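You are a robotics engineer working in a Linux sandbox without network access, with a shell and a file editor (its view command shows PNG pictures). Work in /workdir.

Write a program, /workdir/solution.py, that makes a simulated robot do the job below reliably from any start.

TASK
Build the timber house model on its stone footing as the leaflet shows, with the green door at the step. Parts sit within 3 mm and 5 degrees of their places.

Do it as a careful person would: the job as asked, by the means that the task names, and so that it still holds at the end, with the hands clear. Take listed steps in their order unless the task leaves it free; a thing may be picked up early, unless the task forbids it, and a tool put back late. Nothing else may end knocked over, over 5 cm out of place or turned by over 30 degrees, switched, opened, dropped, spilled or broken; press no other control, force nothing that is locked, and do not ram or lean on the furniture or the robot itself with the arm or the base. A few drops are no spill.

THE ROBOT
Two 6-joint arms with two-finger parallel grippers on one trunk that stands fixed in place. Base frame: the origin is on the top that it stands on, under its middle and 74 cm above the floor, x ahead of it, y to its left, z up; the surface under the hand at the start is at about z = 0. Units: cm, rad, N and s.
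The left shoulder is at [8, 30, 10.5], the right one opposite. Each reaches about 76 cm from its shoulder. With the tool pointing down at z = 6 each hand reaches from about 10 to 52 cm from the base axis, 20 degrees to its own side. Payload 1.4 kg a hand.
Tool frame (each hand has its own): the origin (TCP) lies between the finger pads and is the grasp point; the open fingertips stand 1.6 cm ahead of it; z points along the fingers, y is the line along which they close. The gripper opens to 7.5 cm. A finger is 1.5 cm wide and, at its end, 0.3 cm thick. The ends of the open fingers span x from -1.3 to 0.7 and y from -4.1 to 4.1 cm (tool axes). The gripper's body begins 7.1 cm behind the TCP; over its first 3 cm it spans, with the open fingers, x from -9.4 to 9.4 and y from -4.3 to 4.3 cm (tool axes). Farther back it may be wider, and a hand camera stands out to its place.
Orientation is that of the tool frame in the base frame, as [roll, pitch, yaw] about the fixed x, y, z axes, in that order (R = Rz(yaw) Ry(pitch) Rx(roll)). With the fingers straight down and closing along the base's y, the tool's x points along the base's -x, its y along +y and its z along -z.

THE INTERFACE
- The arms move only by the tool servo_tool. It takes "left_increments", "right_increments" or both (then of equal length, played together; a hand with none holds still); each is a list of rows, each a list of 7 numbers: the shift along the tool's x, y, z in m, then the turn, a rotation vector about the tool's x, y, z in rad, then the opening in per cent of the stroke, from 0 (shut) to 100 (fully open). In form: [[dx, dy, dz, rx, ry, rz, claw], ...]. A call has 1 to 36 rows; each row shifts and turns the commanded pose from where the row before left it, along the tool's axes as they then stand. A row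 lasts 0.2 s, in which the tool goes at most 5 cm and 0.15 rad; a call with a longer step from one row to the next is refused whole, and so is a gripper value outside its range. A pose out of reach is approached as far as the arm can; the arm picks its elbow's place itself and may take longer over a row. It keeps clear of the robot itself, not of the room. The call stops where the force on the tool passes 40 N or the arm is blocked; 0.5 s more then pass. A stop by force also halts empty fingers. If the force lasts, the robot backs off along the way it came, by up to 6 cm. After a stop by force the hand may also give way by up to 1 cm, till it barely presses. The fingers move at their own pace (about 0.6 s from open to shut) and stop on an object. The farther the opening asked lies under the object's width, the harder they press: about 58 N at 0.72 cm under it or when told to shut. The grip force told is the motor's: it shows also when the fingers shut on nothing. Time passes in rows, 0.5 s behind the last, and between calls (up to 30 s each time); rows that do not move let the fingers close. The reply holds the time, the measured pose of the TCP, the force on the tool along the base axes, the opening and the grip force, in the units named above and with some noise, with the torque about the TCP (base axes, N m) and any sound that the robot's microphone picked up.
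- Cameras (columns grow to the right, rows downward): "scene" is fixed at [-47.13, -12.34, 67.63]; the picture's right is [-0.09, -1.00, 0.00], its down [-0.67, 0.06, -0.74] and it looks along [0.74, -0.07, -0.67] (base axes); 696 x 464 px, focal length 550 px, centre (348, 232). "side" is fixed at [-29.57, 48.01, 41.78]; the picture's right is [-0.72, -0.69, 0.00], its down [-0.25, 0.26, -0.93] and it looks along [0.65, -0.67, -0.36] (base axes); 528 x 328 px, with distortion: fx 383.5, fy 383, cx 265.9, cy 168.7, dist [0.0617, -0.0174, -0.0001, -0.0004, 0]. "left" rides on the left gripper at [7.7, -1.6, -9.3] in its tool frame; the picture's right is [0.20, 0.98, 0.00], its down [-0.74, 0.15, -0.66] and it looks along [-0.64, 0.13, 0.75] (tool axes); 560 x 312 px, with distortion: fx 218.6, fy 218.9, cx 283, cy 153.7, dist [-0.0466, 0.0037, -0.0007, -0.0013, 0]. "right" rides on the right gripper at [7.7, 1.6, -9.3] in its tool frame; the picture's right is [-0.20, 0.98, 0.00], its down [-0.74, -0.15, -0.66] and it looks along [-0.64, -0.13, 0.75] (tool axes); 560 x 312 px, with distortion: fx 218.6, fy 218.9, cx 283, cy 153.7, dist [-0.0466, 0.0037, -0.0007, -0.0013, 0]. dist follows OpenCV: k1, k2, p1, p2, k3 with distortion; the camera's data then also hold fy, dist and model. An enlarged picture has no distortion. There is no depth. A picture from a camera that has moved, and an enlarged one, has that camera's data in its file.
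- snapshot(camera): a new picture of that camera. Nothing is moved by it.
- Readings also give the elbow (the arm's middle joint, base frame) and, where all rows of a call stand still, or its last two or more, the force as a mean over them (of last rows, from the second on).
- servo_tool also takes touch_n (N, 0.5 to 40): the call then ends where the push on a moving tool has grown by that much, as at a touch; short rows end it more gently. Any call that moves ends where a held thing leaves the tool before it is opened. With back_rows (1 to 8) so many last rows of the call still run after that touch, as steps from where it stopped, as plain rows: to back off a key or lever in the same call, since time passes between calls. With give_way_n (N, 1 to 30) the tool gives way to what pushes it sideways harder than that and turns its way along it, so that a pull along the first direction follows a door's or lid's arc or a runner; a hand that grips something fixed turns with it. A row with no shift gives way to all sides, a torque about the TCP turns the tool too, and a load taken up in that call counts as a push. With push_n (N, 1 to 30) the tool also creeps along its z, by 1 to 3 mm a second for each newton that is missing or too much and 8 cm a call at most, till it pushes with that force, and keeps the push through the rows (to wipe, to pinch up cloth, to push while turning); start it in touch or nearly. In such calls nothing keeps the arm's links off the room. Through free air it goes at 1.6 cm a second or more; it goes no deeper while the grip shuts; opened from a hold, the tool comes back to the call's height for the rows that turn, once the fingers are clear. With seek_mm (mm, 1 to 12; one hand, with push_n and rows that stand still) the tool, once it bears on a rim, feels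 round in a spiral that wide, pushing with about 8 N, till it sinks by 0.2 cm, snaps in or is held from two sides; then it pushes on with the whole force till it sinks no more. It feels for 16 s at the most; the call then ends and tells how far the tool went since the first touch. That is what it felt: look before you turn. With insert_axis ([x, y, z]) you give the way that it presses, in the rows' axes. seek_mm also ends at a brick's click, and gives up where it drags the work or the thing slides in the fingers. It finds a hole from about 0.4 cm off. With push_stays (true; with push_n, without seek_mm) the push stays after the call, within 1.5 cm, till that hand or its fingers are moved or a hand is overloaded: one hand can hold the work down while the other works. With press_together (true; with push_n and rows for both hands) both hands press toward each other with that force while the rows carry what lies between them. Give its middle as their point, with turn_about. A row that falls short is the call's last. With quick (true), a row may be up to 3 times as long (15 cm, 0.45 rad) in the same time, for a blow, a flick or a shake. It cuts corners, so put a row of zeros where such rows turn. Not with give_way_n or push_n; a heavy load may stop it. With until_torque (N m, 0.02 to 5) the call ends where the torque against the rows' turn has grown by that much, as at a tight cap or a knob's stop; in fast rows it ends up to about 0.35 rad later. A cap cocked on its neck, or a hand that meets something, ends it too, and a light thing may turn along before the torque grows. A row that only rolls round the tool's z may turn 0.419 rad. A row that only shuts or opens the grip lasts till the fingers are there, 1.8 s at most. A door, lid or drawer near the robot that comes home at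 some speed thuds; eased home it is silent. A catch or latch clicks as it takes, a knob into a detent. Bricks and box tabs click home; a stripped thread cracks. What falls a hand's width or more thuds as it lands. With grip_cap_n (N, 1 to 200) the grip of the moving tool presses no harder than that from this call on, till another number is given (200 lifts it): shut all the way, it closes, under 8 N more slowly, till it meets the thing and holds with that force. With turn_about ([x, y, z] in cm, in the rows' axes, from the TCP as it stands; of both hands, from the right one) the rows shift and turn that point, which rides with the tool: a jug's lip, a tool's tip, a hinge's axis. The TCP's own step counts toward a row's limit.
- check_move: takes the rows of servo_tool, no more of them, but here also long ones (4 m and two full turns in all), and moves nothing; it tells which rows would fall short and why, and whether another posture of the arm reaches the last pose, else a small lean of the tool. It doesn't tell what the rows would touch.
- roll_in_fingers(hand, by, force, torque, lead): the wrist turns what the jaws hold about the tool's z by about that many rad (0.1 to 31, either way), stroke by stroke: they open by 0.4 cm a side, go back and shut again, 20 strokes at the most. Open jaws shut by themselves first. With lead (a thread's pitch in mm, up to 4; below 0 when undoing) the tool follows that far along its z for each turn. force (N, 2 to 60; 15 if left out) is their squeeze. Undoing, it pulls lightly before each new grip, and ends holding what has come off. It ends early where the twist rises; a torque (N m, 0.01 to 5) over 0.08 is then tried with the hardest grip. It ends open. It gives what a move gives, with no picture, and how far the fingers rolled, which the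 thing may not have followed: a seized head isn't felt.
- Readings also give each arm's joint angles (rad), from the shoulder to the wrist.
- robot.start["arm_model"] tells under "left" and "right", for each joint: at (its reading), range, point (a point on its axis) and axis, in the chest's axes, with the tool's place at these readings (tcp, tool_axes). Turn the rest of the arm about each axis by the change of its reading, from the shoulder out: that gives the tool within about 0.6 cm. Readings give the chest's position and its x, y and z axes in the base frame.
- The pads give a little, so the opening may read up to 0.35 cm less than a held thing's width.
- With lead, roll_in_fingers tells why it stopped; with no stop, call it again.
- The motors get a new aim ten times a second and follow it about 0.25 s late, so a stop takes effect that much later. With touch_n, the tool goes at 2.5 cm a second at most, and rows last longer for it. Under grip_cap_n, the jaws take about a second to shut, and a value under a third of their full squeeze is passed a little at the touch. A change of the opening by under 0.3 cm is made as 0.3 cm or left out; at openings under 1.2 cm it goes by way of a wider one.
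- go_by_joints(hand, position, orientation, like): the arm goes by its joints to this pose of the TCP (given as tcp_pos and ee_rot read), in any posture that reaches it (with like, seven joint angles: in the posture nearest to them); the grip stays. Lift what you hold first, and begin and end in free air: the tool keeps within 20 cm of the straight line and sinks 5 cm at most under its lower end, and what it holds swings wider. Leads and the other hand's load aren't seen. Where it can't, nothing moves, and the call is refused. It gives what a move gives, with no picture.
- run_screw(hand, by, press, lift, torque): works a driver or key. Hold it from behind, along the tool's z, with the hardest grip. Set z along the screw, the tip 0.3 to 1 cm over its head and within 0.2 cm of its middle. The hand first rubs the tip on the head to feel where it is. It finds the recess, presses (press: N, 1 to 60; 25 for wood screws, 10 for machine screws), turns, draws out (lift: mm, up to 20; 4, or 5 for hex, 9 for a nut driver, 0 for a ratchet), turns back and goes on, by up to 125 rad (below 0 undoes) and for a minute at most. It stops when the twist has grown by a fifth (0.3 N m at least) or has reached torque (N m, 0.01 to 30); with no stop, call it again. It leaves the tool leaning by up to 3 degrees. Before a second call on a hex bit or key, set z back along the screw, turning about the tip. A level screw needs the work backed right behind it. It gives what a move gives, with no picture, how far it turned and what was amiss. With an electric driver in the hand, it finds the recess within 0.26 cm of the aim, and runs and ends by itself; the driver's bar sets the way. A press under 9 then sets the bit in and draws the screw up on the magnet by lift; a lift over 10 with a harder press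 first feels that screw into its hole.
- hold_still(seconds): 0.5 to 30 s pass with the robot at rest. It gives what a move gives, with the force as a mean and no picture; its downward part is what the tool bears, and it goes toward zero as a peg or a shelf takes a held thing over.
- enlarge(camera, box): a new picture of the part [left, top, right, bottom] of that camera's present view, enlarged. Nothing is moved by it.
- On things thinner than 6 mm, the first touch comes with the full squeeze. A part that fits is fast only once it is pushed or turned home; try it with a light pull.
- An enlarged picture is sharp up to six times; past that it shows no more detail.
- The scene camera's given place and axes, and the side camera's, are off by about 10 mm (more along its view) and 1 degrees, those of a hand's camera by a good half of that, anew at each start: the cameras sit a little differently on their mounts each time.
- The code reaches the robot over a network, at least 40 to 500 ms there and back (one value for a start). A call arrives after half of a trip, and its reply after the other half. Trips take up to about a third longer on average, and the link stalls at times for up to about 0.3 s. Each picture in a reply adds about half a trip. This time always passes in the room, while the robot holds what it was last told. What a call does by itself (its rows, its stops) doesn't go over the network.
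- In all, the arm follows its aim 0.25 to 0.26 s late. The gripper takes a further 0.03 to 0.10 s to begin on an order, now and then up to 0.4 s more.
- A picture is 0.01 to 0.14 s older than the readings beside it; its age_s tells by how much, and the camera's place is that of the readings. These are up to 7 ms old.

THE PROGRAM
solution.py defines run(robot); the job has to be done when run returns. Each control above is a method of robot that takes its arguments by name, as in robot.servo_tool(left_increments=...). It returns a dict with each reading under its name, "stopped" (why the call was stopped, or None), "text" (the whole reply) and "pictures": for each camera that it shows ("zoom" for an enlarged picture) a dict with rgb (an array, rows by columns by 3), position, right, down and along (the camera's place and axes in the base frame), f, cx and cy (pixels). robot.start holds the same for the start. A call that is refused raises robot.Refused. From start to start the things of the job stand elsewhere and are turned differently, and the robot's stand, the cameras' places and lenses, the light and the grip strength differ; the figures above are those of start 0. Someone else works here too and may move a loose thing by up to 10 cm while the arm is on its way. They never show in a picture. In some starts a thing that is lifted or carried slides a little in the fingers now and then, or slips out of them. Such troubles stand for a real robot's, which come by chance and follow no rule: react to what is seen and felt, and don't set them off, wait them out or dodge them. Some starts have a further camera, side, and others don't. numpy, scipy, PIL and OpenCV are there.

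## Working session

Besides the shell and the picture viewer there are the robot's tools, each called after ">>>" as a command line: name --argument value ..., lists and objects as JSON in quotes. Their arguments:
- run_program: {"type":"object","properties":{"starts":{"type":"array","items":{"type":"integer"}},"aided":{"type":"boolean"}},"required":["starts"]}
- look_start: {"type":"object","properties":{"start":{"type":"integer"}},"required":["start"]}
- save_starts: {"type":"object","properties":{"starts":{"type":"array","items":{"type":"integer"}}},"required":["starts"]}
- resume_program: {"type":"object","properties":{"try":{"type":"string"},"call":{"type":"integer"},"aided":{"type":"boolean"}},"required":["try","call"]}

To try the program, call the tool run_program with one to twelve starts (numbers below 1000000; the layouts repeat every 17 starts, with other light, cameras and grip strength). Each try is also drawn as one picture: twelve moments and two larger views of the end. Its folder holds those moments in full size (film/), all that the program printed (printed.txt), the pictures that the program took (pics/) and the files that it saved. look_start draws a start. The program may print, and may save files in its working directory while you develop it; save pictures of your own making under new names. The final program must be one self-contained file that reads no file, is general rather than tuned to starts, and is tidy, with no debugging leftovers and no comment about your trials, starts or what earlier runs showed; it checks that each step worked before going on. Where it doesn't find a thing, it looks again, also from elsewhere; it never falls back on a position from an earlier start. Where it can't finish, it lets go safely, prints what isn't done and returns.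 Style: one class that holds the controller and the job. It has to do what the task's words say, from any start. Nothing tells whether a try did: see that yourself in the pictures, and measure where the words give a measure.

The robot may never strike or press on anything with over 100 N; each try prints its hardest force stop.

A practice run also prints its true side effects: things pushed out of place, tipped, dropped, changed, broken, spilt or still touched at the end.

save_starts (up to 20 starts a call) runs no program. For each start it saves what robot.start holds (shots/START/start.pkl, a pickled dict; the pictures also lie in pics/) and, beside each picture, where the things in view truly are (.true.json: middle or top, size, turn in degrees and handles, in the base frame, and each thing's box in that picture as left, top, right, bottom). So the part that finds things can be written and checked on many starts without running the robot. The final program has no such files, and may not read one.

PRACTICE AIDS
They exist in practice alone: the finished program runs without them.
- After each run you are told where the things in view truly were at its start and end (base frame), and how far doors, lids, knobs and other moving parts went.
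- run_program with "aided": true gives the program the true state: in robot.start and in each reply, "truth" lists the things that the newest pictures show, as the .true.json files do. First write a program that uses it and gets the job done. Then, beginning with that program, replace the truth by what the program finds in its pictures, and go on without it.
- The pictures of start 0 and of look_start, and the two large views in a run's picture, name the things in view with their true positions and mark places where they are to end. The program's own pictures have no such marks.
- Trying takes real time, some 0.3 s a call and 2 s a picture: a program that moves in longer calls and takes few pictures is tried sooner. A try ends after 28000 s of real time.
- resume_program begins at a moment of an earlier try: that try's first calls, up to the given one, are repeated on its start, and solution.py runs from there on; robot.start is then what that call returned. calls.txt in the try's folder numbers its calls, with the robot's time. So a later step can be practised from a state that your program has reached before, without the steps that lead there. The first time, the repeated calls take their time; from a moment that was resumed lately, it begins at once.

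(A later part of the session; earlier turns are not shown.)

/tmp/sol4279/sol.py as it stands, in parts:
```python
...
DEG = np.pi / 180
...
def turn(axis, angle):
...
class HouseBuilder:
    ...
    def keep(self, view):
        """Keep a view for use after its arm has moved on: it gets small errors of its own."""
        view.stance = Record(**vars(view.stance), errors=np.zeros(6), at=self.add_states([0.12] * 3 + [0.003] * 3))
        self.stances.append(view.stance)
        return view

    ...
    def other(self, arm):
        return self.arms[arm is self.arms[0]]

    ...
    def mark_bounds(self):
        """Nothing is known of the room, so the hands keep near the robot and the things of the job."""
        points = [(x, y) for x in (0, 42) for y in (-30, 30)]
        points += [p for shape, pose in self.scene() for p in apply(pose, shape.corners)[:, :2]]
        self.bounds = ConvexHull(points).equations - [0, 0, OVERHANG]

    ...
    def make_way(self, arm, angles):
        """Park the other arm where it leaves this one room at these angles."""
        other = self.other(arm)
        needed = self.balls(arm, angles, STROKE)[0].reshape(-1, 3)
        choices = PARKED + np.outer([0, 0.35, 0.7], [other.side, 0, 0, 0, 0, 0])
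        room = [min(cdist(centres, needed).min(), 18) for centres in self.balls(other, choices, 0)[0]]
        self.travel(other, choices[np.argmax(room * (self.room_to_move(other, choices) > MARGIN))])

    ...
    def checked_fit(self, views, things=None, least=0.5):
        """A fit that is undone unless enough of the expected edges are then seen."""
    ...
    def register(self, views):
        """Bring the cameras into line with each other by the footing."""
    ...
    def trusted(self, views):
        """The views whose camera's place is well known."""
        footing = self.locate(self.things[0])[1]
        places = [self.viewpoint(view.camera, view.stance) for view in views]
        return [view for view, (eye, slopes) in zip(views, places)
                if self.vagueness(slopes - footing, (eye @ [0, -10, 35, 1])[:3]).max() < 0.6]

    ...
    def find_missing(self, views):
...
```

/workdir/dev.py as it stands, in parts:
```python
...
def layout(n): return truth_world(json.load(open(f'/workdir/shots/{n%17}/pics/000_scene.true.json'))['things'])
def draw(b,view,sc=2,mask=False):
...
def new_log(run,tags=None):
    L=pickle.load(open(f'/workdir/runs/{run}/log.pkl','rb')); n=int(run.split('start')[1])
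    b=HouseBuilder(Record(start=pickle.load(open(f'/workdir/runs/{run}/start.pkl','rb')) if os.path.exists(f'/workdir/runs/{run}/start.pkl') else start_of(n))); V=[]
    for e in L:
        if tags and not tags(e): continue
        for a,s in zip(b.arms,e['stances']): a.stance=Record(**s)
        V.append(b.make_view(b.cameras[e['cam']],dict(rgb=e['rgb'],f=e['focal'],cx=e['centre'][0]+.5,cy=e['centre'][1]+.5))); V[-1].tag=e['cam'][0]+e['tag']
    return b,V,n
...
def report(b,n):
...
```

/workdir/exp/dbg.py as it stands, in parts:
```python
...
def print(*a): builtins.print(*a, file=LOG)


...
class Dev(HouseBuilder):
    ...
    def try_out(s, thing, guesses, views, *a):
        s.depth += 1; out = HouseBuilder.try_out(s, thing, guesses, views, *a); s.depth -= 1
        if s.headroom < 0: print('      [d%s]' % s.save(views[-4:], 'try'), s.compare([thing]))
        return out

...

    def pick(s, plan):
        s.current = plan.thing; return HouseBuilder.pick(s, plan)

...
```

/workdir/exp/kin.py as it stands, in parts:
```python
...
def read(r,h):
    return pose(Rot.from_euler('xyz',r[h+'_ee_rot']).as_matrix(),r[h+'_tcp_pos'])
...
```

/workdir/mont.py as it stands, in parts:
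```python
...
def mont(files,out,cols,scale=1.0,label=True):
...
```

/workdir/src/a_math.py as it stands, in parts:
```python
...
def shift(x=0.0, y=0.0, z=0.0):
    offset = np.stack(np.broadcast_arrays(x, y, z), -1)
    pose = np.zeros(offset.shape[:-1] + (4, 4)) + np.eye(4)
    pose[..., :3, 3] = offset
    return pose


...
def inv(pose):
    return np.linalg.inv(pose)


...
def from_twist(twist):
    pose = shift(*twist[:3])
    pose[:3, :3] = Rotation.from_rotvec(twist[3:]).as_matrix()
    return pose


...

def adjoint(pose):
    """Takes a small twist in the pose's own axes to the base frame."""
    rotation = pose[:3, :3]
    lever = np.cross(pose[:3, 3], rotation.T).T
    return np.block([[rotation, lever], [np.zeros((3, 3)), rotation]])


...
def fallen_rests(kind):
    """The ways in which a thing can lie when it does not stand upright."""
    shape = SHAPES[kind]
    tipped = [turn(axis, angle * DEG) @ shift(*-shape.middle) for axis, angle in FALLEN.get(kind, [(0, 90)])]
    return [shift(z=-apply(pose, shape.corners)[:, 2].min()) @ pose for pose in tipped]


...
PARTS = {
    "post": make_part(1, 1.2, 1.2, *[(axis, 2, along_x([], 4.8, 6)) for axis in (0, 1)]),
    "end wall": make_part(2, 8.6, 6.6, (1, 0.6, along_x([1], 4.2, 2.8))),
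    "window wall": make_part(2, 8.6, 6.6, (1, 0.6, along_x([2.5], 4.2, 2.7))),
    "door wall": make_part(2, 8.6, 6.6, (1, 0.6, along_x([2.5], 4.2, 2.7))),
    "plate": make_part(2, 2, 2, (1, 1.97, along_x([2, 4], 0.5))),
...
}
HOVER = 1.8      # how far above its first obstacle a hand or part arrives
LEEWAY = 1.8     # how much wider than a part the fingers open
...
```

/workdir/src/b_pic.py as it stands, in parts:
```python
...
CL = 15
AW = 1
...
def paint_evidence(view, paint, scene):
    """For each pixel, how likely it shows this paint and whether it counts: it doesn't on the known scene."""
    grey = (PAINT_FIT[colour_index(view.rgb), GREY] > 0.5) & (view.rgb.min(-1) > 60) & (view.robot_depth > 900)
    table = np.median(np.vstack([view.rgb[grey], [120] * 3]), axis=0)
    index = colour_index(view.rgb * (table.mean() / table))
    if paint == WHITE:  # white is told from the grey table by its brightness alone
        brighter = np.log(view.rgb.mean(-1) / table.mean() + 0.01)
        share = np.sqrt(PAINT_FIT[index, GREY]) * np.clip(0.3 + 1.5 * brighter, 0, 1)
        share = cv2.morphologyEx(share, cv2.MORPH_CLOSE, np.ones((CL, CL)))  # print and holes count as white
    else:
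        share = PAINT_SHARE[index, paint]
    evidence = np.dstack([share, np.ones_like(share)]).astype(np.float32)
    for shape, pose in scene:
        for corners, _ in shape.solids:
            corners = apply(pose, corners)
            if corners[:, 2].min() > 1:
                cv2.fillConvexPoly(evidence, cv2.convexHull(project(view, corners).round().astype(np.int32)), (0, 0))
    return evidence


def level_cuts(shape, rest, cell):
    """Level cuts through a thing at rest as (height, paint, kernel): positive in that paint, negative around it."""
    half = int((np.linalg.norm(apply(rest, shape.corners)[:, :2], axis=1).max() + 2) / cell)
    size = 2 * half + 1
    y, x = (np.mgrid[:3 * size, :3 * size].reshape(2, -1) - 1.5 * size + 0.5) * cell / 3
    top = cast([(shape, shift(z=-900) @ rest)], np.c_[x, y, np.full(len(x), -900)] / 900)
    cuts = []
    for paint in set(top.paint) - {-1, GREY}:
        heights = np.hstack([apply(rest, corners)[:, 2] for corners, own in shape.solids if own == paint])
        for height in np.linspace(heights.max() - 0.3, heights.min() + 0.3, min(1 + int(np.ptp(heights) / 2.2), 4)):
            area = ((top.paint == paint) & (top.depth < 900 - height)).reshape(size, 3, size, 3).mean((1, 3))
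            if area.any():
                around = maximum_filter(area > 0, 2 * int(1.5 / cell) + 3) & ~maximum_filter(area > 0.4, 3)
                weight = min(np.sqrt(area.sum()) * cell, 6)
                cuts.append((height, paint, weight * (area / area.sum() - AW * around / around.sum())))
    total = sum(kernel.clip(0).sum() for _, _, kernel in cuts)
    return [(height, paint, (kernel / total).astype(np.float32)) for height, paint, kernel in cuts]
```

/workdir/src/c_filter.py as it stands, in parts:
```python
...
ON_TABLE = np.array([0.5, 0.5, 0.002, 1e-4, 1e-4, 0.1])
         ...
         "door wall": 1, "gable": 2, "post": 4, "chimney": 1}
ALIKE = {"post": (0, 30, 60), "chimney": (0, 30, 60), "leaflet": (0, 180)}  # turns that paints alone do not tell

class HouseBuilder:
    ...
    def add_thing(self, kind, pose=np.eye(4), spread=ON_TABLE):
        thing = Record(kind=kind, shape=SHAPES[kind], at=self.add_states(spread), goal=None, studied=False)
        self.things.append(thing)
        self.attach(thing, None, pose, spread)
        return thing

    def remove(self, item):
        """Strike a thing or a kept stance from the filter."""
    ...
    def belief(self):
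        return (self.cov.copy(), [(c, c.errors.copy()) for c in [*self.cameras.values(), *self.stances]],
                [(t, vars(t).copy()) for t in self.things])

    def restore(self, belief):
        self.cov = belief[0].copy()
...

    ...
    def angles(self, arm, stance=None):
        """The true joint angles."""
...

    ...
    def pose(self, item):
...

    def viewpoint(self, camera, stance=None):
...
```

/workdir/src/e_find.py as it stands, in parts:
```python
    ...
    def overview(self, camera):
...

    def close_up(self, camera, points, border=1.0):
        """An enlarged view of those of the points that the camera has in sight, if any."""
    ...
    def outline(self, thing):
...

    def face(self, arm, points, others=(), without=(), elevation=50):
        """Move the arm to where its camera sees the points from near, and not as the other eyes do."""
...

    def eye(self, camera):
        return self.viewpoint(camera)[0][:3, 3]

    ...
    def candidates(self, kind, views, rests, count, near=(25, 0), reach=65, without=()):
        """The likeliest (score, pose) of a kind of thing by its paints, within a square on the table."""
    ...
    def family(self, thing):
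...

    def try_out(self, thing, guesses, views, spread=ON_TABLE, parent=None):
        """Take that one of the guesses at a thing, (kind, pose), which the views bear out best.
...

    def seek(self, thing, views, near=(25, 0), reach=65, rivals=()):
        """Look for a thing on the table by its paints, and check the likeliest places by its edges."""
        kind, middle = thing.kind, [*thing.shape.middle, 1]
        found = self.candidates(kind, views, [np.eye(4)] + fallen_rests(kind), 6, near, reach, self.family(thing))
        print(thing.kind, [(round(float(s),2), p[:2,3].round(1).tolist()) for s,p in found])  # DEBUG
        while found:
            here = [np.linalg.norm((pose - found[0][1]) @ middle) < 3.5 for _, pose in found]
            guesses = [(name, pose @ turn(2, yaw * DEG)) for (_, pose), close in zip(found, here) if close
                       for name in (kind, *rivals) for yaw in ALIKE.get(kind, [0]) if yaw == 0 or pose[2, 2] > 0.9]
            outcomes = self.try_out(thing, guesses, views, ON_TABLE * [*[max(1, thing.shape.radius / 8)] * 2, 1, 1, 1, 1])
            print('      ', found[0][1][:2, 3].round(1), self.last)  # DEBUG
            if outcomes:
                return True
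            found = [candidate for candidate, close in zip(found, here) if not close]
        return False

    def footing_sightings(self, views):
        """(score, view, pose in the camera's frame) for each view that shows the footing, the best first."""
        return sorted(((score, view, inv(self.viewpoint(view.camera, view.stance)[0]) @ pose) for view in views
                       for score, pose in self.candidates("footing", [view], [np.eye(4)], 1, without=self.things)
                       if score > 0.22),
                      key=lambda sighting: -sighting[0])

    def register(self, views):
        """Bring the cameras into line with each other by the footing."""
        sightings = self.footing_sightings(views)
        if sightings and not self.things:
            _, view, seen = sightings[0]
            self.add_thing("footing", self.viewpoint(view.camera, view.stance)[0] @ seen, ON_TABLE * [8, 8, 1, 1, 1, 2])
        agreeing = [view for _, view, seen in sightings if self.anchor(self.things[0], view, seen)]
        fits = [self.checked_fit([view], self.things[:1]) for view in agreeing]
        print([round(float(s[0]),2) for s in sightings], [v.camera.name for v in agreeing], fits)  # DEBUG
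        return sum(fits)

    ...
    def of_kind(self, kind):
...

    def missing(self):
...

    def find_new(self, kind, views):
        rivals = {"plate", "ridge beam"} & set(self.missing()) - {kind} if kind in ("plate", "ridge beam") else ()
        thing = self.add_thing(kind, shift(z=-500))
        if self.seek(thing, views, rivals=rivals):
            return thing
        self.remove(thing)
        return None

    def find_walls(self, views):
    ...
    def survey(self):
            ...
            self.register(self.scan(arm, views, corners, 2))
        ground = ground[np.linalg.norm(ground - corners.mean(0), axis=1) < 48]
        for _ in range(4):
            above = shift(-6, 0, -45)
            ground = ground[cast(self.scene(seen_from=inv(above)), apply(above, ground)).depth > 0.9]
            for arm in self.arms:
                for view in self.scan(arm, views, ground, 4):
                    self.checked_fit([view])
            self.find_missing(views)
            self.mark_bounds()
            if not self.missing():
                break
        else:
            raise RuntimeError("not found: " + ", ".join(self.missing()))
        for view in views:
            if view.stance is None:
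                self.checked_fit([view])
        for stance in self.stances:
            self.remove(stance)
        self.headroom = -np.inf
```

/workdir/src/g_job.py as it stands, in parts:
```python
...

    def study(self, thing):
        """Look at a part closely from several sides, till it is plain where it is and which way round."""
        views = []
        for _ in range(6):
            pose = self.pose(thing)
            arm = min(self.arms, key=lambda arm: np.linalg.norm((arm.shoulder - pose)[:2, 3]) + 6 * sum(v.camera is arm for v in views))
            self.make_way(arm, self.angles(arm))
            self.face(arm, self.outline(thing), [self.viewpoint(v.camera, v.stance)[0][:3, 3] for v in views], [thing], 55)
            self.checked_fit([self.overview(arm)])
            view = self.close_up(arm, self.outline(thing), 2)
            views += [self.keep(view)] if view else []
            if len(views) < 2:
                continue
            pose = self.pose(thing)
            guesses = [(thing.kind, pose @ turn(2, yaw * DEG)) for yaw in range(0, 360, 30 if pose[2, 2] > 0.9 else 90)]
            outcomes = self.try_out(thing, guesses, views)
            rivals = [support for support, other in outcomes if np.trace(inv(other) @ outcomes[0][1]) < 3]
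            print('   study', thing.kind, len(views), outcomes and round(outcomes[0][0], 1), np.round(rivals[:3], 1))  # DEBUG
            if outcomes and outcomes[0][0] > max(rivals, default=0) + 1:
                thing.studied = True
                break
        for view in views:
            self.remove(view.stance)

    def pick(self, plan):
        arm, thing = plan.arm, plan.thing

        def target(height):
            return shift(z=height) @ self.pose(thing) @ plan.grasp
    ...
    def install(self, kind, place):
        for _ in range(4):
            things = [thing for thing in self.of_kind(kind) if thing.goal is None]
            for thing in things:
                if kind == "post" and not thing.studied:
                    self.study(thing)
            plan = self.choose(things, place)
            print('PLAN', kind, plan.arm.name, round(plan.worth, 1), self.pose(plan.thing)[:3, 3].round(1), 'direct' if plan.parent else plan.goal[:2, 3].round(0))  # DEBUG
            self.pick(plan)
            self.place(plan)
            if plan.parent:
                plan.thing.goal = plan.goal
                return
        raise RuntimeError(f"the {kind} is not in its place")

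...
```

```bash
cd /workdir && python3 - <<'E'
import re
p='src/b_pic.py'; s=open(p).read()
s=s.replace("CL = 15\nAW = 1\n","")
s=s.replace("np.ones((CL, CL))","np.ones((15, 15))")
s=s.replace("                cuts.append((height, paint, weight * (area / area.sum() - AW * around / around.sum())))",
"                cuts.append((height, paint, weight * (area / area.sum() - contrast * around / around.sum())))")
s=s.replace("    cuts = []\n    for paint in set(top","    cuts, contrast = [], 0.75 if shape.radius > 20 else 1\n    for paint in set(top")
open(p,'w').write(s)
p='src/e_find.py'; s=open(p).read()
old=s[s.index("        while found:\n"):s.index("    def footing_sightings")]
new='''        before, best, most = self.belief(), None, 0
        while found and most < SURE:
            here = [np.linalg.norm((pose - found[0][1]) @ middle) < 3.5 for _, pose in found]
            guesses = [(name, pose @ turn(2, yaw * DEG)) for (_, pose), close in zip(found, here) if close
                       for name in (kind, *rivals) for yaw in ALIKE.get(kind, [0]) if yaw == 0 or pose[2, 2] > 0.9]
            outcomes = self.try_out(thing, guesses, views, ON_TABLE * [*[max(1, thing.shape.radius / 8)] * 2, 1, 1, 1, 1])
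            print('      ', found[0][1][:2, 3].round(1), self.last)  # DEBUG
            if outcomes and outcomes[0][0] > most:
                most, best = outcomes[0][0], self.belief()
            self.restore(before)
            found = [candidate for candidate, close in zip(found, here) if not close]
        self.restore(best or before)
        thing.support = most
        return best is not None

'''
s=s.replace(old,new)
open(p,'w').write(s)
p='src/c_filter.py'; s=open(p).read()
s=s.replace('ALIKE = {','SURE = 8  # support from the edges that leaves no doubt of a find\nALIKE = {')
open(p,'w').write(s)
E
cat /tmp/t3.py
```

```text
from dev import *
for run in sys.argv[1:]:
    b,V,n=new_log(run); V=V[2:]; k=len(b.cameras)+2
    for v in V:
        if v.camera.name in('left','right'): b.keep(v)
    t=time.time(); b.register(V[:k]); b.register(V[k:k+2]); b.register(V[k+2:k+4])
    T=b.trusted(V); print(len(V),len(T)); b.find_missing(V); report(b,n); print(time.time()-t)
    mont([draw(b,v,1,True) for v in V[k-4:]],f'v/s{n}.png',4,.75)
```

```bash
cd /workdir && cat > /tmp/t3.py <<'E'
from dev import *
for run in sys.argv[1:]:
    b,V,n=new_log(run); V=V[2*run.startswith('014'):]; k=len(b.cameras)+2
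    for v in V:
        if v.camera.name in('left','right'): b.keep(v)
    t=time.time(); b.register(V[:k]); b.register(V[k:k+2]); b.register(V[k+2:k+4])
    for v in V[k+4:]: b.checked_fit([v])
    T=b.trusted(V); print(len(V),len(T)); b.find_missing(V); report(b,n); print(time.time()-t)
    print('SUPPORT',[(t.kind,round(float(getattr(t,'support',0)),1)) for t in b.things])
    mont([draw(b,v,1,True) for v in V[k-4:]],f'v/s{n}.png',4,.75)
E
(./py /tmp/t3.py 014_start34 014_start35 014_start37 016_start18 > /tmp/o1 2>&1 &  ./py /tmp/t3.py 014_start42 014_start48 014_start49 > /tmp/o2 2>&1; wait); grep -h -E "^[0-9]+ |SUPPORT|^[0-9.]+$" /tmp/o1 /tmp/o2
```

```text
18 17
34 footin 0.0/0|roof 0.3/-1|ridge  0.1/0|plate 0.1/0|plate 0.0/0|leaflet@[49.  1.]|rack 0.1/0|end wa 0.1/0|window 0.1/0|end wa 0.1/0|door w 0.2/0|gable 0.0/-1|gable 0.0/-0|post 0.1/1|post 11.2/37 BAD|post 0.2/5|post 0.1/0|chimne 0.0/-3  [] gauge [ 0.28 -0.3   0.  ]
64.24967861175537
SUPPORT [('footing', 0.0), ('roof', 34.4), ('ridge beam', 25.0), ('plate', 18.6), ('plate', 13.8), ('leaflet', 103.3), ('rack', 92.3), ('end wall', 0.0), ('window wall', 0.0), ('end wall', 0.0), ('door wall', 0.0), ('gable', 21.5), ('gable', 15.1), ('post', 34.2), ('post', 21.5), ('post', 18.2), ('post', 23.4), ('chimney', 3.7)]
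18 17
35 footin 0.0/0|roof 0.1/0|ridge  0.1/0|plate 0.0/-0|plate 0.0/0|leaflet@[60. 16.]|rack 0.2/-0|door w 0.2/-0|end wa 0.2/-0|window 0.2/0|end wa 0.2/-0|gable 0.1/-0|gable 0.1/0|post 0.1/-1|post 0.1/-8|post 0.2/-0|post 0.2/-1|chimne 0.1/1  [] gauge [-0.12  0.28  0.01]
49.033100605010986
SUPPORT [('footing', 0.0), ('roof', 41.8), ('ridge beam', 35.6), ('plate', 27.4), ('plate', 35.3), ('leaflet', 66.7), ('rack', 44.0), ('door wall', 0.0), ('end wall', 0.0), ('window wall', 0.0), ('end wall', 0.0), ('gable', 32.5), ('gable', 25.9), ('post', 35.1), ('post', 15.0), ('post', 24.1), ('post', 15.7), ('chimney', 12.1)]
18 16
37 footin 0.0/0|roof 0.1/0|ridge  0.1/1|plate 0.1/0|plate 0.1/0|leaflet@[58. 21.]|rack 0.2/1|end wa 0.1/1|window 0.2/1|end wa 0.3/1|door w 0.2/1|gable 0.1/-0|gable 0.1/-0|post 0.2/4|post 0.1/-0|post 0.2/-28 BAD|post 0.2/37 BAD|chimne 0.1/2  [] gauge [-0.43  0.11  0.  ]
53.02322721481323
SUPPORT [('footing', 0.0), ('roof', 52.5), ('ridge beam', 24.0), ('plate', 35.2), ('plate', 43.8), ('leaflet', 83.4), ('rack', 43.5), ('end wall', 0.0), ('window wall', 0.0), ('end wall', 0.0), ('door wall', 0.0), ('gable', 22.1), ('gable', 16.1), ('post', 22.6), ('post', 9.3), ('post', 7.7), ('post', 3.9), ('chimney', 10.5)]
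18 16
18 footin 0.0/0|roof 0.1/0|plate 0.1/-0|ridge  0.1/0|plate 0.1/0|leaflet@[57. 15.]|rack 0.2/-0|door w 0.3/0|end wa 0.2/-0|window 0.2/-0|end wa 0.2/-0|gable 0.0/-0|gable 0.1/0|post 0.1/-1|post 0.2/-0|post 0.3/2|post 2.0/-34 BAD|chimne 0.2/2  [] gauge [-0.5   0.18  0.01]
46.63258457183838
SUPPORT [('footing', 0.0), ('roof', 48.4), ('plate', 34.7), ('ridge beam', 30.5), ('plate', 45.7), ('leaflet', 6.6), ('rack', 28.4), ('door wall', 0.0), ('end wall', 0.0), ('window wall', 0.0), ('end wall', 0.0), ('gable', 26.6), ('gable', 11.3), ('post', 25.9), ('post', 11.7), ('post', 18.6), ('post', 9.9), ('chimney', 12.4)]
18 17
42 footin 0.0/0|roof 0.2/1|ridge  0.2/0|plate 0.2/0|plate 0.1/0|leaflet@[61. 15.]|rack 0.3/1|end wa 0.2/1|window 0.2/1|end wa 0.2/1|door w 0.3/1|gable 0.2/1|gable 0.0/0|post 0.2/0|post 0.2/4|post 0.2/-1|post 0.2/16 BAD|chimne 0.3/-1  [] gauge [ 0.65 -0.29  0.01]
63.91472244262695
SUPPORT [('footing', 0.0), ('roof', 57.7), ('ridge beam', 29.2), ('plate', 32.6), ('plate', 45.6), ('leaflet', 85.5), ('rack', 44.1), ('end wall', 0.0), ('window wall', 0.0), ('end wall', 0.0), ('door wall', 0.0), ('gable', 23.6), ('gable', 24.9), ('post', 26.2), ('post', 25.6), ('post', 24.4), ('post', 7.4), ('chimney', 22.7)]
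18 16
48 footin 0.0/0|roof 0.2/-0|plate 0.0/0|ridge  0.1/-0|plate 0.1/-1|leafle 0.2/-0|rack 0.1/0|end wa 0.1/0|window 0.1/0|end wa 0.2/0|door w 0.1/0|gable 0.0/-0|gable 0.1/-0|post 0.1/-1|post 0.2/3|post 0.0/-5|post 0.1/-4|chimney@[ 55. -46.]  [] gauge [ 0.74 -0.36  0.01]
47.753751277923584
SUPPORT [('footing', 0.0), ('roof', 10.7), ('plate', 28.1), ('ridge beam', 21.2), ('plate', 12.3), ('leaflet', 91.1), ('rack', 87.9), ('end wall', 0.0), ('window wall', 0.0), ('end wall', 0.0), ('door wall', 0.0), ('gable', 20.5), ('gable', 13.7), ('post', 33.8), ('post', 13.2), ('post', 19.8), ('post', 12.2), ('chimney', 2.2)]
18 16
49 footin 0.0/0|roof 0.4/0|ridge  0.2/-0|plate 0.2/-0|plate 0.2/-0|leaflet@[60. -8.]|rack 0.2/-0|end wa 0.1/-1|window 0.1/-0|end wa 0.2/-1|door w 0.3/-1|gable 0.1/-1|gable 0.2/-1|post 0.3/0|post 0.2/-0|post 0.2/-2|post 0.3/2|chimne 0.2/6  [] gauge [-0.32  0.45 -0.01]
48.98197531700134
SUPPORT [('footing', 0.0), ('roof', 39.9), ('ridge beam', 31.7), ('plate', 22.1), ('plate', 31.2), ('leaflet', 78.5), ('rack', 38.5), ('end wall', 0.0), ('window wall', 0.0), ('end wall', 0.0), ('door wall', 0.0), ('gable', 24.9), ('gable', 18.9), ('post', 25.7), ('post', 19.5), ('post', 26.7), ('post', 18.9), ('chimney', 5.6)]
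```

```bash
cd /workdir && grep -A60 "^18 16" /tmp/o1 | tail -45 | cut -c1-220; ./py - <<'E'
from dev import *
for k,T in layout(18): print(k,T[:3,3], np.arctan2(T[1,0],T[0,0])/DEG)
E
```

```text
chimney [(0.42, [23.5, -12.6]), (0.3, [24.0, -13.4]), (0.14, [14.0, 1.3]), (0.13, [72.0, -2.5]), (0.13, [-8.9, 46.2]), (0.13, [51.2, 43.7])]
       [ 23.5 -12.6] (10.5, [(37.9, 0.73)])
37 footin 0.0/0|roof 0.1/0|ridge  0.1/1|plate 0.1/0|plate 0.1/0|leaflet@[58. 21.]|rack 0.2/1|end wa 0.1/1|window 0.2/1|end wa 0.3/1|door w 0.2/1|gable 0.1/-0|gable 0.1/-0|post 0.2/4|post 0.1/-0|post 0.2/-28 BAD|post 0.2/
53.02322721481323
SUPPORT [('footing', 0.0), ('roof', 52.5), ('ridge beam', 24.0), ('plate', 35.2), ('plate', 43.8), ('leaflet', 83.4), ('rack', 43.5), ('end wall', 0.0), ('window wall', 0.0), ('end wall', 0.0), ('door wall', 0.0), ('gabl
[0.36, 0.26, 0.22] ['left', 'right', 'side'] [True, True, False]
[0.34, 0.33] ['left', 'left'] [True, True]
[0.33, 0.31] ['right', 'right'] [True, True]
18 16
roof [(0.29, [44.9, -21.6]), (0.25, [42.9, -26.1]), (0.21, [43.6, -20.3]), (0.18, [8.9, 26.0]), (0.18, [44.3, -22.4]), (0.17, [-0.0, 31.5])]
       [ 44.9 -21.6] (48.4, [(92.3, 0.97)])
plate [(0.7, [21.4, -12.1]), (0.69, [22.3, -12.5]), (0.66, [29.0, -8.3]), (0.63, [14.1, 3.0]), (0.6, [14.6, 2.8]), (0.56, [30.0, -8.7])]
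       [ 21.4 -12.1] (34.7, [(92.0, 0.83)])
plate [(0.65, [29.5, -8.7]), (0.62, [15.1, 2.3]), (0.61, [14.6, 2.4]), (0.57, [30.0, -8.7]), (0.4, [32.1, 59.4]), (0.34, [33.2, 32.3])]
       [29.5 -8.7] (30.5, [(75.0, 0.86)])
plate [(0.63, [14.1, 2.6]), (0.61, [14.6, 2.4]), (0.4, [32.1, 59.4]), (0.34, [33.2, 32.3]), (0.29, [26.6, -44.0]), (0.28, [32.1, 37.6])]
       [14.1  2.6] (45.7, [(109.8, 0.87)])
leaflet [(0.31, [71.0, 38.6]), (0.28, [59.2, 20.8]), (0.21, [-7.4, 17.9]), (0.21, [23.6, 63.8]), (0.21, [-3.0, 34.2]), (0.2, [22.2, 47.5])]
       [71.  38.6] (-22.3, [(71.8, 0.14)])
       [59.2 20.8] (6.6, [(134.6, 0.5)])
       [-7.4 17.9] (-36.7, [(105.8, 0.1)])
       [23.6 63.8] (-3.9, [(17.0, 0.22)])
       [-3.  34.2] (-23.3, [(58.6, 0.05)])
       [22.2 47.5] (-17.6, [(57.2, 0.14)])
full rack [(0.2, [37.9, 38.7]), (0.16, [42.9, 48.1]), (0.16, [35.4, 34.3]), (0.15, [39.8, 43.7]), (0.11, [34.8, 29.2]), (0.1, [-16.1, -19.1])]
       [37.9 38.7] (28.4, [(114.7, 0.7)])
gable [(0.48, [38.4, -0.6]), (0.44, [38.0, -2.5]), (0.41, [36.4, -8.8]), (0.38, [37.2, -7.0]), (0.25, [32.0, 58.6]), (0.21, [30.8, 59.0])]
       [38.4 -0.6] (26.6, [(76.3, 0.8)])
gable [(0.41, [36.4, -8.8]), (0.38, [37.6, -7.0]), (0.25, [31.6, 58.2]), (0.21, [30.8, 59.0]), (0.2, [16.8, 37.4]), (0.19, [21.6, 22.6])]
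       [36.4 -8.8] (11.3, [(40.4, 0.73)])
post [(0.43, [20.8, 21.4]), (0.35, [17.2, 35.8]), (0.29, [28.9, 53.7]), (0.29, [35.1, 65.1]), (0.26, [24.4, 39.8]), (0.23, [19.7, 19.7])]
       [20.8 21.4] (25.9, [(69.1, 0.82)])
post [(0.35, [17.2, 35.8]), (0.29, [35.1, 65.1]), (0.29, [28.9, 53.7]), (0.26, [24.4, 39.8]), (0.22, [17.4, 34.2]), (0.22, [16.2, 40.6])]
       [17.2 35.8] (11.7, [(32.8, 0.81)])
post [(0.29, [35.1, 65.1]), (0.29, [28.9, 53.7]), (0.26, [24.4, 40.2]), (0.22, [30.8, 57.8]), (0.2, [70.0, -19.2]), (0.2, [25.9, 38.1])]
       [35.1 65.1] (2.5, [(10.8, 0.68)])
       [24.4 40.2] (18.6, [(43.9, 0.87)])
post [(0.29, [35.1, 65.1]), (0.29, [28.9, 53.7]), (0.22, [30.8, 57.8]), (0.2, [70.0, -19.2]), (0.2, [28.8, 52.6]), (0.19, [75.6, -14.6])]
       [35.1 65.1] (2.4, [(11.6, 0.66)])
       [30.8 57.8] (9.9, [(29.1, 0.79)])
chimney [(0.32, [26.7, -23.8]), (0.26, [30.7, 63.0]), (0.23, [87.6, 46.9]), (0.23, [27.2, -24.6]), (0.22, [75.2, 42.9]), (0.2, [67.2, 9.7])]
       [ 26.7 -23.8] (12.4, [(33.6, 0.82)])
18 footin 0.0/0|roof 0.1/0|plate 0.1/-0|ridge  0.1/0|plate 0.1/0|leaflet@[57. 15.]|rack 0.2/-0|door w 0.3/0|end wa 0.2/-0|window 0.2/-0|end wa 0.2/-0|gable 0.0/-0|gable 0.1/0|post 0.1/-1|post 0.2/-0|post 0.3/2|post 2.0/-
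46.63258457183838
SUPPORT [('footing', 0.0), ('roof', 48.4), ('plate', 34.7), ('ridge beam', 30.5), ('plate', 45.7), ('leaflet', 6.6), ('rack', 28.4), ('door wall', 0.0), ('end wall', 0.0), ('window wall', 0.0), ('end wall', 0.0), ('gable
footing [39.  16.9  0. ] -84.0
post [19.9 22.   0. ] -87.0
post [16.4 36.2  0. ] -14.0
post [23.6 40.5  0. ] -119.99999999999999
post [28.9 56.3  0. ] 4.0
window wall [35.9 37.7  0.6] -25.000000000000004
end wall [33.6 32.7  0.6] -25.000000000000004
end wall [38.2 42.7  0.6] -25.000000000000004
door wall [40.6 47.7  0.6] -25.000000000000004
plate [13.9  3.   0. ] -104.0
plate [ 21.9 -12.1   0. ] -90.0
gable [37.8  0.1  0. ] -90.0
gable [37.3 -6.6  0. ] -115.0
ridge beam [29.5 -8.   0. ] -90.0
roof [ 44.4 -20.6   0. ] -88.0
chimney [ 26.6 -24.2   0. ] -78.0
rack [37.08 40.2   0.  ] -25.000000000000004
```

View /workdir/v/s18.png

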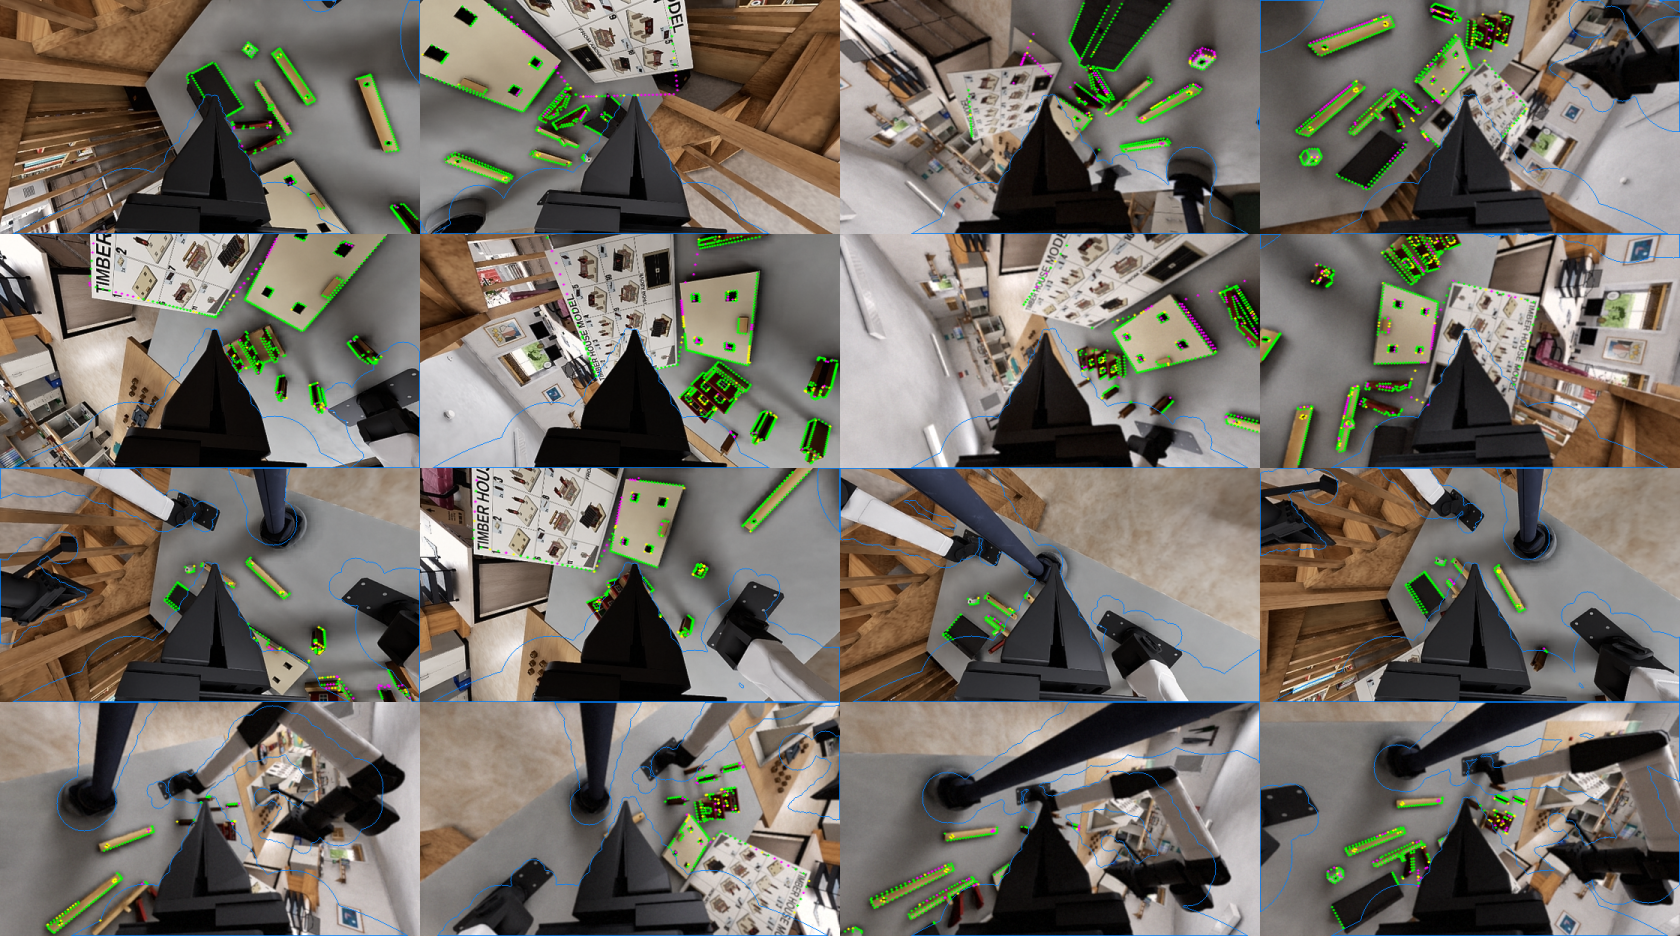

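```bash
cd /workdir && python3 - <<'E'
p='src/e_find.py'; s=open(p).read()
old=s[s.index("    def seek("):s.index("    def footing_sightings")]
new='''    def seek(self, thing, views, near=(25, 0), reach=65, rivals=()):
        """Look for a thing on the table by its paints, and check the likeliest places by its edges."""
        kind, middle = thing.kind, [*thing.shape.middle, 1]
        spread = ON_TABLE * [*[max(1, thing.shape.radius / 8)] * 2, 1, 1, 1, 1]
        found = self.candidates(kind, views, [np.eye(4)] + fallen_rests(kind), 8, near, reach, self.family(thing))
        print(thing.kind, [(round(float(s),2), p[:2,3].round(1).tolist()) for s,p in found])  # DEBUG
        before, best, most = self.belief(), None, 0
        while found and most < SURE:
            here = [np.linalg.norm((pose - found[0][1]) @ middle) < 3.5 for _, pose in found]
            guesses = [(name, pose @ turn(2, yaw * DEG)) for (_, pose), close in zip(found, here) if close
                       for name in (kind, *rivals) for yaw in ALIKE.get(kind, [0]) if yaw == 0 or pose[2, 2] > 0.9]
            found = [candidate for candidate, close in zip(found, here) if not close]
            outcomes = self.try_out(thing, guesses, views, spread)
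            print('      ', guesses[0][1][:2, 3].round(1), self.last)  # DEBUG
            if outcomes and thing.match < 0.8:  # perhaps only some of its edges have caught
                name, pose = thing.kind, thing.local
                nudges = np.vstack([np.zeros(6), 2 * spread * self.random.normal(size=(8, 6))])
                self.restore(before)
                outcomes = self.try_out(thing, [(name, nudged(pose, nudge)) for nudge in nudges], views, spread)
                print('         ', self.last)  # DEBUG
            if outcomes and outcomes[0][0] > most:
                most, best = outcomes[0][0], self.belief()
            self.restore(before)
        self.restore(best or before)
        thing.studied = most >= SURE and kind != "post"
        thing.support = most  # DEBUG
        return best is not None

'''
s=s.replace(old,new)
open(p,'w').write(s)
p='src/a_math.py'; s=open(p).read()
s=s.replace('''def adjoint(pose):''','''def nudged(pose, twist):
    """The pose moved by a twist that is given along the base's axes, about the pose's origin."""
    return shift(*pose[:3, 3]) @ from_twist(twist) @ shift(*-pose[:3, 3]) @ pose


def adjoint(pose):''')
open(p,'w').write(s)
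E
(./py /tmp/t3.py 016_start18 > /tmp/o1 2>&1 &  ./py /tmp/t3.py 014_start37 > /tmp/o2 2>&1; wait); grep -h -E "^[0-9]+ |SUPPORT|^[0-9.]+$" /tmp/o1 /tmp/o2; grep -A8 "^leaflet" /tmp/o1 | cut -c1-200; grep -A30 "^post" /tmp/o2 | cut -c1-200 | head -40
```

```text
18 16
18 footin 0.0/0|roof 0.1/0|plate 0.1/-0|ridge  0.1/0|plate 0.1/0|leaflet@[60. 16.]|rack 0.2/-0|door w 0.2/0|end wa 0.2/-0|window 0.2/-0|end wa 0.2/-0|gable 0.0/-0|gable 0.0/1|post 0.1/-0|post 0.1/1|post 0.2/-2|post 1.4/-34 BAD|chimne 0.2/2  [] gauge [-0.66 -0.06  0.02]
72.19866991043091
SUPPORT [('footing', 0.0), ('roof', 48.4), ('plate', 34.7), ('ridge beam', 30.5), ('plate', 45.7), ('leaflet', 62.2), ('rack', 30.4), ('door wall', 0.0), ('end wall', 0.0), ('window wall', 0.0), ('end wall', 0.0), ('gable', 31.6), ('gable', 14.4), ('post', 26.8), ('post', 15.0), ('post', 14.8), ('post', 11.0), ('chimney', 12.9)]
18 16
37 footin 0.0/0|roof 0.1/0|ridge  0.1/1|plate 0.1/0|plate 0.1/0|leaflet@[58. 21.]|rack 0.2/1|end wa 0.1/1|window 0.3/1|end wa 0.3/1|door w 0.2/1|gable 0.1/-0|gable 0.1/-0|post 0.2/4|post 0.7/2|post 0.4/24 BAD|post 0.2/2|chimne 0.0/0  [] gauge [-1.71 -0.2   0.02]
89.88765954971313
SUPPORT [('footing', 0.0), ('roof', 52.5), ('ridge beam', 24.2), ('plate', 32.3), ('plate', 43.7), ('leaflet', 86.0), ('rack', 42.1), ('end wall', 0.0), ('window wall', 0.0), ('end wall', 0.0), ('door wall', 0.0), ('gable', 22.7), ('gable', 16.2), ('post', 24.7), ('post', 11.4), ('post', 7.0), ('post', 7.9), ('chimney', 12.4)]
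leaflet [(0.31, [71.0, 38.6]), (0.28, [59.2, 20.8]), (0.21, [-7.4, 17.9]), (0.21, [23.6, 63.8]), (0.21, [-3.0, 34.2]), (0.2, [22.2, 47.5]), (0.14, [88.8, 62.3]), (0.13, [-8.9, -11.7])]
       [71.  38.6] (-22.3, [(71.8, 0.14)])
       [59.2 20.8] (6.6, [(134.6, 0.5)])
          (62.2, [(151.6, 0.86)])
full rack [(0.2, [37.9, 38.0]), (0.16, [35.4, 33.6]), (0.15, [42.9, 48.1]), (0.15, [40.4, 43.1]), (0.12, [31.6, 36.2]), (0.11, [35.4, 29.2]), (0.1, [-16.8, -19.8]), (0.1, [34.1, -9.1])]
       [37.9 38. ] (28.6, [(114.2, 0.7)])
          (30.4, [(122.6, 0.7)])
gable [(0.47, [38.4, -1.0]), (0.44, [38.4, -2.9]), (0.4, [36.0, -8.8]), (0.38, [37.6, -7.4]), (0.25, [32.4, 58.2]), (0.21, [31.6, 59.0]), (0.2, [17.2, 37.4]), (0.2, [22.0, 22.6])]
       [38.4 -1. ] (31.6, [(83.0, 0.83)])
post [(0.35, [23.2, 30.6]), (0.32, [26.8, 37.0]), (0.26, [20.1, 44.9]), (0.25, [22.5, 28.5]), (0.23, [20.8, 46.2]), (0.23, [25.7, 35.7]), (0.23, [23.2, 50.2]), (0.21, [-7.7, -38.5])]
       [23.2 30.6] (24.7, [(62.2, 0.85)])
post [(0.33, [26.8, 37.0]), (0.26, [20.1, 44.9]), (0.23, [25.7, 35.7]), (0.23, [20.8, 46.2]), (0.23, [23.2, 50.2]), (0.21, [-7.7, -38.5]), (0.17, [-9.0, -32.2]), (0.16, [78.0, -7.0])]
       [26.8 37. ] (9.9, [(45.9, 0.67)])
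          (11.4, [(49.9, 0.68)])
post [(0.25, [20.5, 44.9]), (0.25, [23.6, 50.2]), (0.24, [21.2, 45.8]), (0.22, [22.5, 47.7]), (0.21, [-7.7, -38.1]), (0.17, [-9.0, -32.2]), (0.17, [78.0, -7.4]), (0.16, [-8.0, -36.7])]
       [20.5 44.9] (0.6, [(22.8, 0.48)])
       [23.6 50.2] (6.9, [(19.5, 0.8)])
       [21.2 45.8] (9.2, [(29.3, 0.76)])
          (7.0, [(26.0, 0.72)])
       [ -7.7 -38.1] (-0.7, [(3.2, 0.24)])
       [ -9.  -32.2] (-0.8, [(12.1, 0.39)])
       [78.  -7.4] (-2.4, [(16.5, 0.31)])
       [ -8.  -36.7] (1.3, [(6.9, 0.63)])
          (1.4, [(6.8, 0.65)])
post [(0.27, [24.0, 50.2]), (0.21, [-8.1, -38.5]), (0.17, [-9.0, -32.2]), (0.17, [78.0, -7.8]), (0.16, [25.4, 44.2]), (0.16, [-8.4, -42.3]), (0.16, [-8.0, -36.7]), (0.16, [72.8, -15.9])]
       [24.  50.2] (5.5, [(16.8, 0.78)])
          (7.9, [(20.2, 0.84)])
       [ -8.1 -38.5] (0.2, [(2.9, 0.5)])
       [ -9.  -32.2] (-0.8, [(12.1, 0.39)])
       [78.  -7.8] (-2.4, [(16.5, 0.31)])
       [25.4 44.2] (-3.0, [(22.9, 0.32)])
       [ -8.4 -42.3] (0.4, [(5.9, 0.51)])
       [ -8.  -36.7] (1.2, [(7.0, 0.62)])
          (1.3, [(6.9, 0.64)])
       [ 72.8 -15.9] (-1.8, [(7.3, 0.2)])
chimney [(0.42, [24.3, -12.6]), (0.3, [25.2, -13.8]), (0.14, [15.2, 1.3]), (0.14, [72.8, -3.7]), (0.13, [-6.9, 47.0]), (0.13, [54.0, 43.3]), (0.11, [88.0, 36.5]), (0.11, [9.6, -27.0])]
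       [ 24.3 -12.6] (11.3, [(37.5, 0.75)])
          (12.4, [(36.9, 0.79)])
37 footin 0.0/0|roof 0.1/0|ridge  0.1/1|plate 0.1/0|plate 0.1/0|leaflet@[58. 21.]|rack 0.2/1|end wa 0.1/1|window 0.3/1|end wa 0.3/1|door w 0.2/1|gable 0.1/-0|gable 0.1/-0|post 0.2/4|post 0.7/2|post 0.
89.88765954971313
SUPPORT [('footing', 0.0), ('roof', 52.5), ('ridge beam', 24.2), ('plate', 32.3), ('plate', 43.7), ('leaflet', 86.0), ('rack', 42.1), ('end wall', 0.0), ('window wall', 0.0), ('end wall', 0.0), ('door
```

```bash
cd /workdir && python3 - <<'E'
p='src/e_find.py'; s=open(p).read()
s=s.replace('''                print('         ', self.last)  # DEBUG
            if outcomes and outcomes[0][0] > most:
                most, best = outcomes[0][0], self.belief()
            self.restore(before)
''','''                print('         ', self.last)  # DEBUG
            if outcomes and outcomes[0][0] > most:
                most, best = outcomes[0][0], self.belief()
            self.restore(before)
''')
old=s[s.index("            self.find_missing(views)\n            self.mark_bounds()"):]
new='''            self.find_missing(views)
            self.mark_bounds()
            if any(leaflet.studied for leaflet in self.of_kind("leaflet")):
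                self.headroom = LOOSE_HEIGHT
                for thing in [thing for thing in self.things if not thing.studied]:
                    if not self.study(thing):
                        self.remove(thing)
            if not self.missing():
                break
        else:
            raise RuntimeError("not found: " + ", ".join(self.missing()))
        for view in views:
            if view.stance is None:
                self.checked_fit([view])
        for stance in self.stances:
            self.remove(stance)
        self.mark_bounds()
        self.headroom = -np.inf
'''
s=s.replace(old,new)
s=s.replace('''    def footing_sightings(''','''    def study(self, thing):
        """Look at a thing closely from several sides, till it is plain where it is and which way round."""
        views, kind = [], thing.kind
        for _ in range(6):
            pose = self.pose(thing)
            arm = min(self.arms, key=lambda arm: np.linalg.norm((arm.shoulder - pose)[:2, 3])
                      + 6 * sum(view.camera is arm for view in views))
            self.make_way(arm, self.angles(arm))
            self.face(arm, self.outline(thing), [self.eye(view.camera, view.stance) for view in views], [thing], 55)
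            self.checked_fit([self.overview(arm)], [other for other in self.things if other.studied])
            view = self.close_up(arm, self.outline(thing), 3.5)
            views += [self.keep(view)] if view else []
            if len(views) < 2:
                continue
            turns = range(0, 360, 30 if pose[2, 2] > 0.9 else 90) if kind == "post" else [0]
            outcomes = self.try_out(thing, [(kind, pose @ turn(2, yaw * DEG)) for yaw in turns], views)
            rivals = [support for support, other in outcomes if np.trace(inv(other) @ outcomes[0][1]) < 3]
            print('   study', thing.kind, len(views), outcomes and round(outcomes[0][0], 1), np.round(rivals[:3], 1), round(thing.match, 2))  # DEBUG
            if outcomes and outcomes[0][0] > max([2, *rivals]) + 1.5 and thing.match > 0.6:
                thing.studied = True
                break
            if not (outcomes and thing.match > 0.6) and not self.seek(thing, views, pose[:2, 3], 9) and len(views) > 2:
                break
        for view in views:
            self.remove(view.stance)
        return thing.studied

    def footing_sightings(''')
s=s.replace('''    def eye(self, camera):
        return self.viewpoint(camera)[0][:3, 3]''','''    def eye(self, camera, stance=None):
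        return self.viewpoint(camera, stance)[0][:3, 3]''')
s=s.replace('''            self.add_thing("footing", self.viewpoint(view.camera, view.stance)[0] @ seen, ON_TABLE * [8, 8, 1, 1, 1, 2])
''','''            self.add_thing("footing", self.viewpoint(view.camera, view.stance)[0] @ seen, ON_TABLE * [8, 8, 1, 1, 1, 2])
''')
s=s.replace('''        thing.studied = most >= SURE and kind != "post"
        thing.support = most  # DEBUG
        return best is not None
''','''        thing.support = most  # DEBUG
        return most
''')
s=s.replace('''        thing = self.add_thing(kind, shift(z=-500))
        if self.seek(thing, views, rivals=rivals):
            return thing
''','''        thing = self.add_thing(kind, shift(z=-500))
        support = self.seek(thing, views, rivals=rivals)
        if support:
            thing.studied = kind != "post" and (support >= SURE or kind not in PARTS)
            return thing
''')
s=s.replace('''        """Look for a thing on the table by its paints, and check the likeliest places by its edges."""''',
'''        """Look for a thing on the table by its paints, check the likeliest places by its edges, and give the support."""''')
s=s.replace('''            if any(leaflet.studied for leaflet in self.of_kind("leaflet")):''','''            if self.of_kind("leaflet"):''')
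open(p,'w').write(s)
p='src/c_filter.py'; s=open(p).read()
s=s.replace("goal=None, studied=False)","goal=None, studied=True)")
open(p,'w').write(s)
p='src/a_math.py'; s=open(p).read()
s=s.replace("HOVER = 1.8 ","LOOSE_HEIGHT = 11  # no loose part stands higher\nHOVER = 1.8 ")
open(p,'w').write(s)
p='src/g_job.py'; s=open(p).read()
old=s[s.index("    def study("):s.index("    def pick(")]
s=s.replace(old,'')
s=s.replace('''            for thing in things:
                if kind == "post" and not thing.studied:
                    self.study(thing)
''','')
open(p,'w').write(s)
p='exp/dbg.py'; s=open(p).read()
s=s.replace("if s.headroom < 0: print('      [d%s]'","if s.headroom < 20 and len(views) < 8: print('      [d%s]'")
open(p,'w').write(s)
E
grep -n "self.stances" src/e_find.py; ./mk
```

```text
332:        for stance in self.stances:
```

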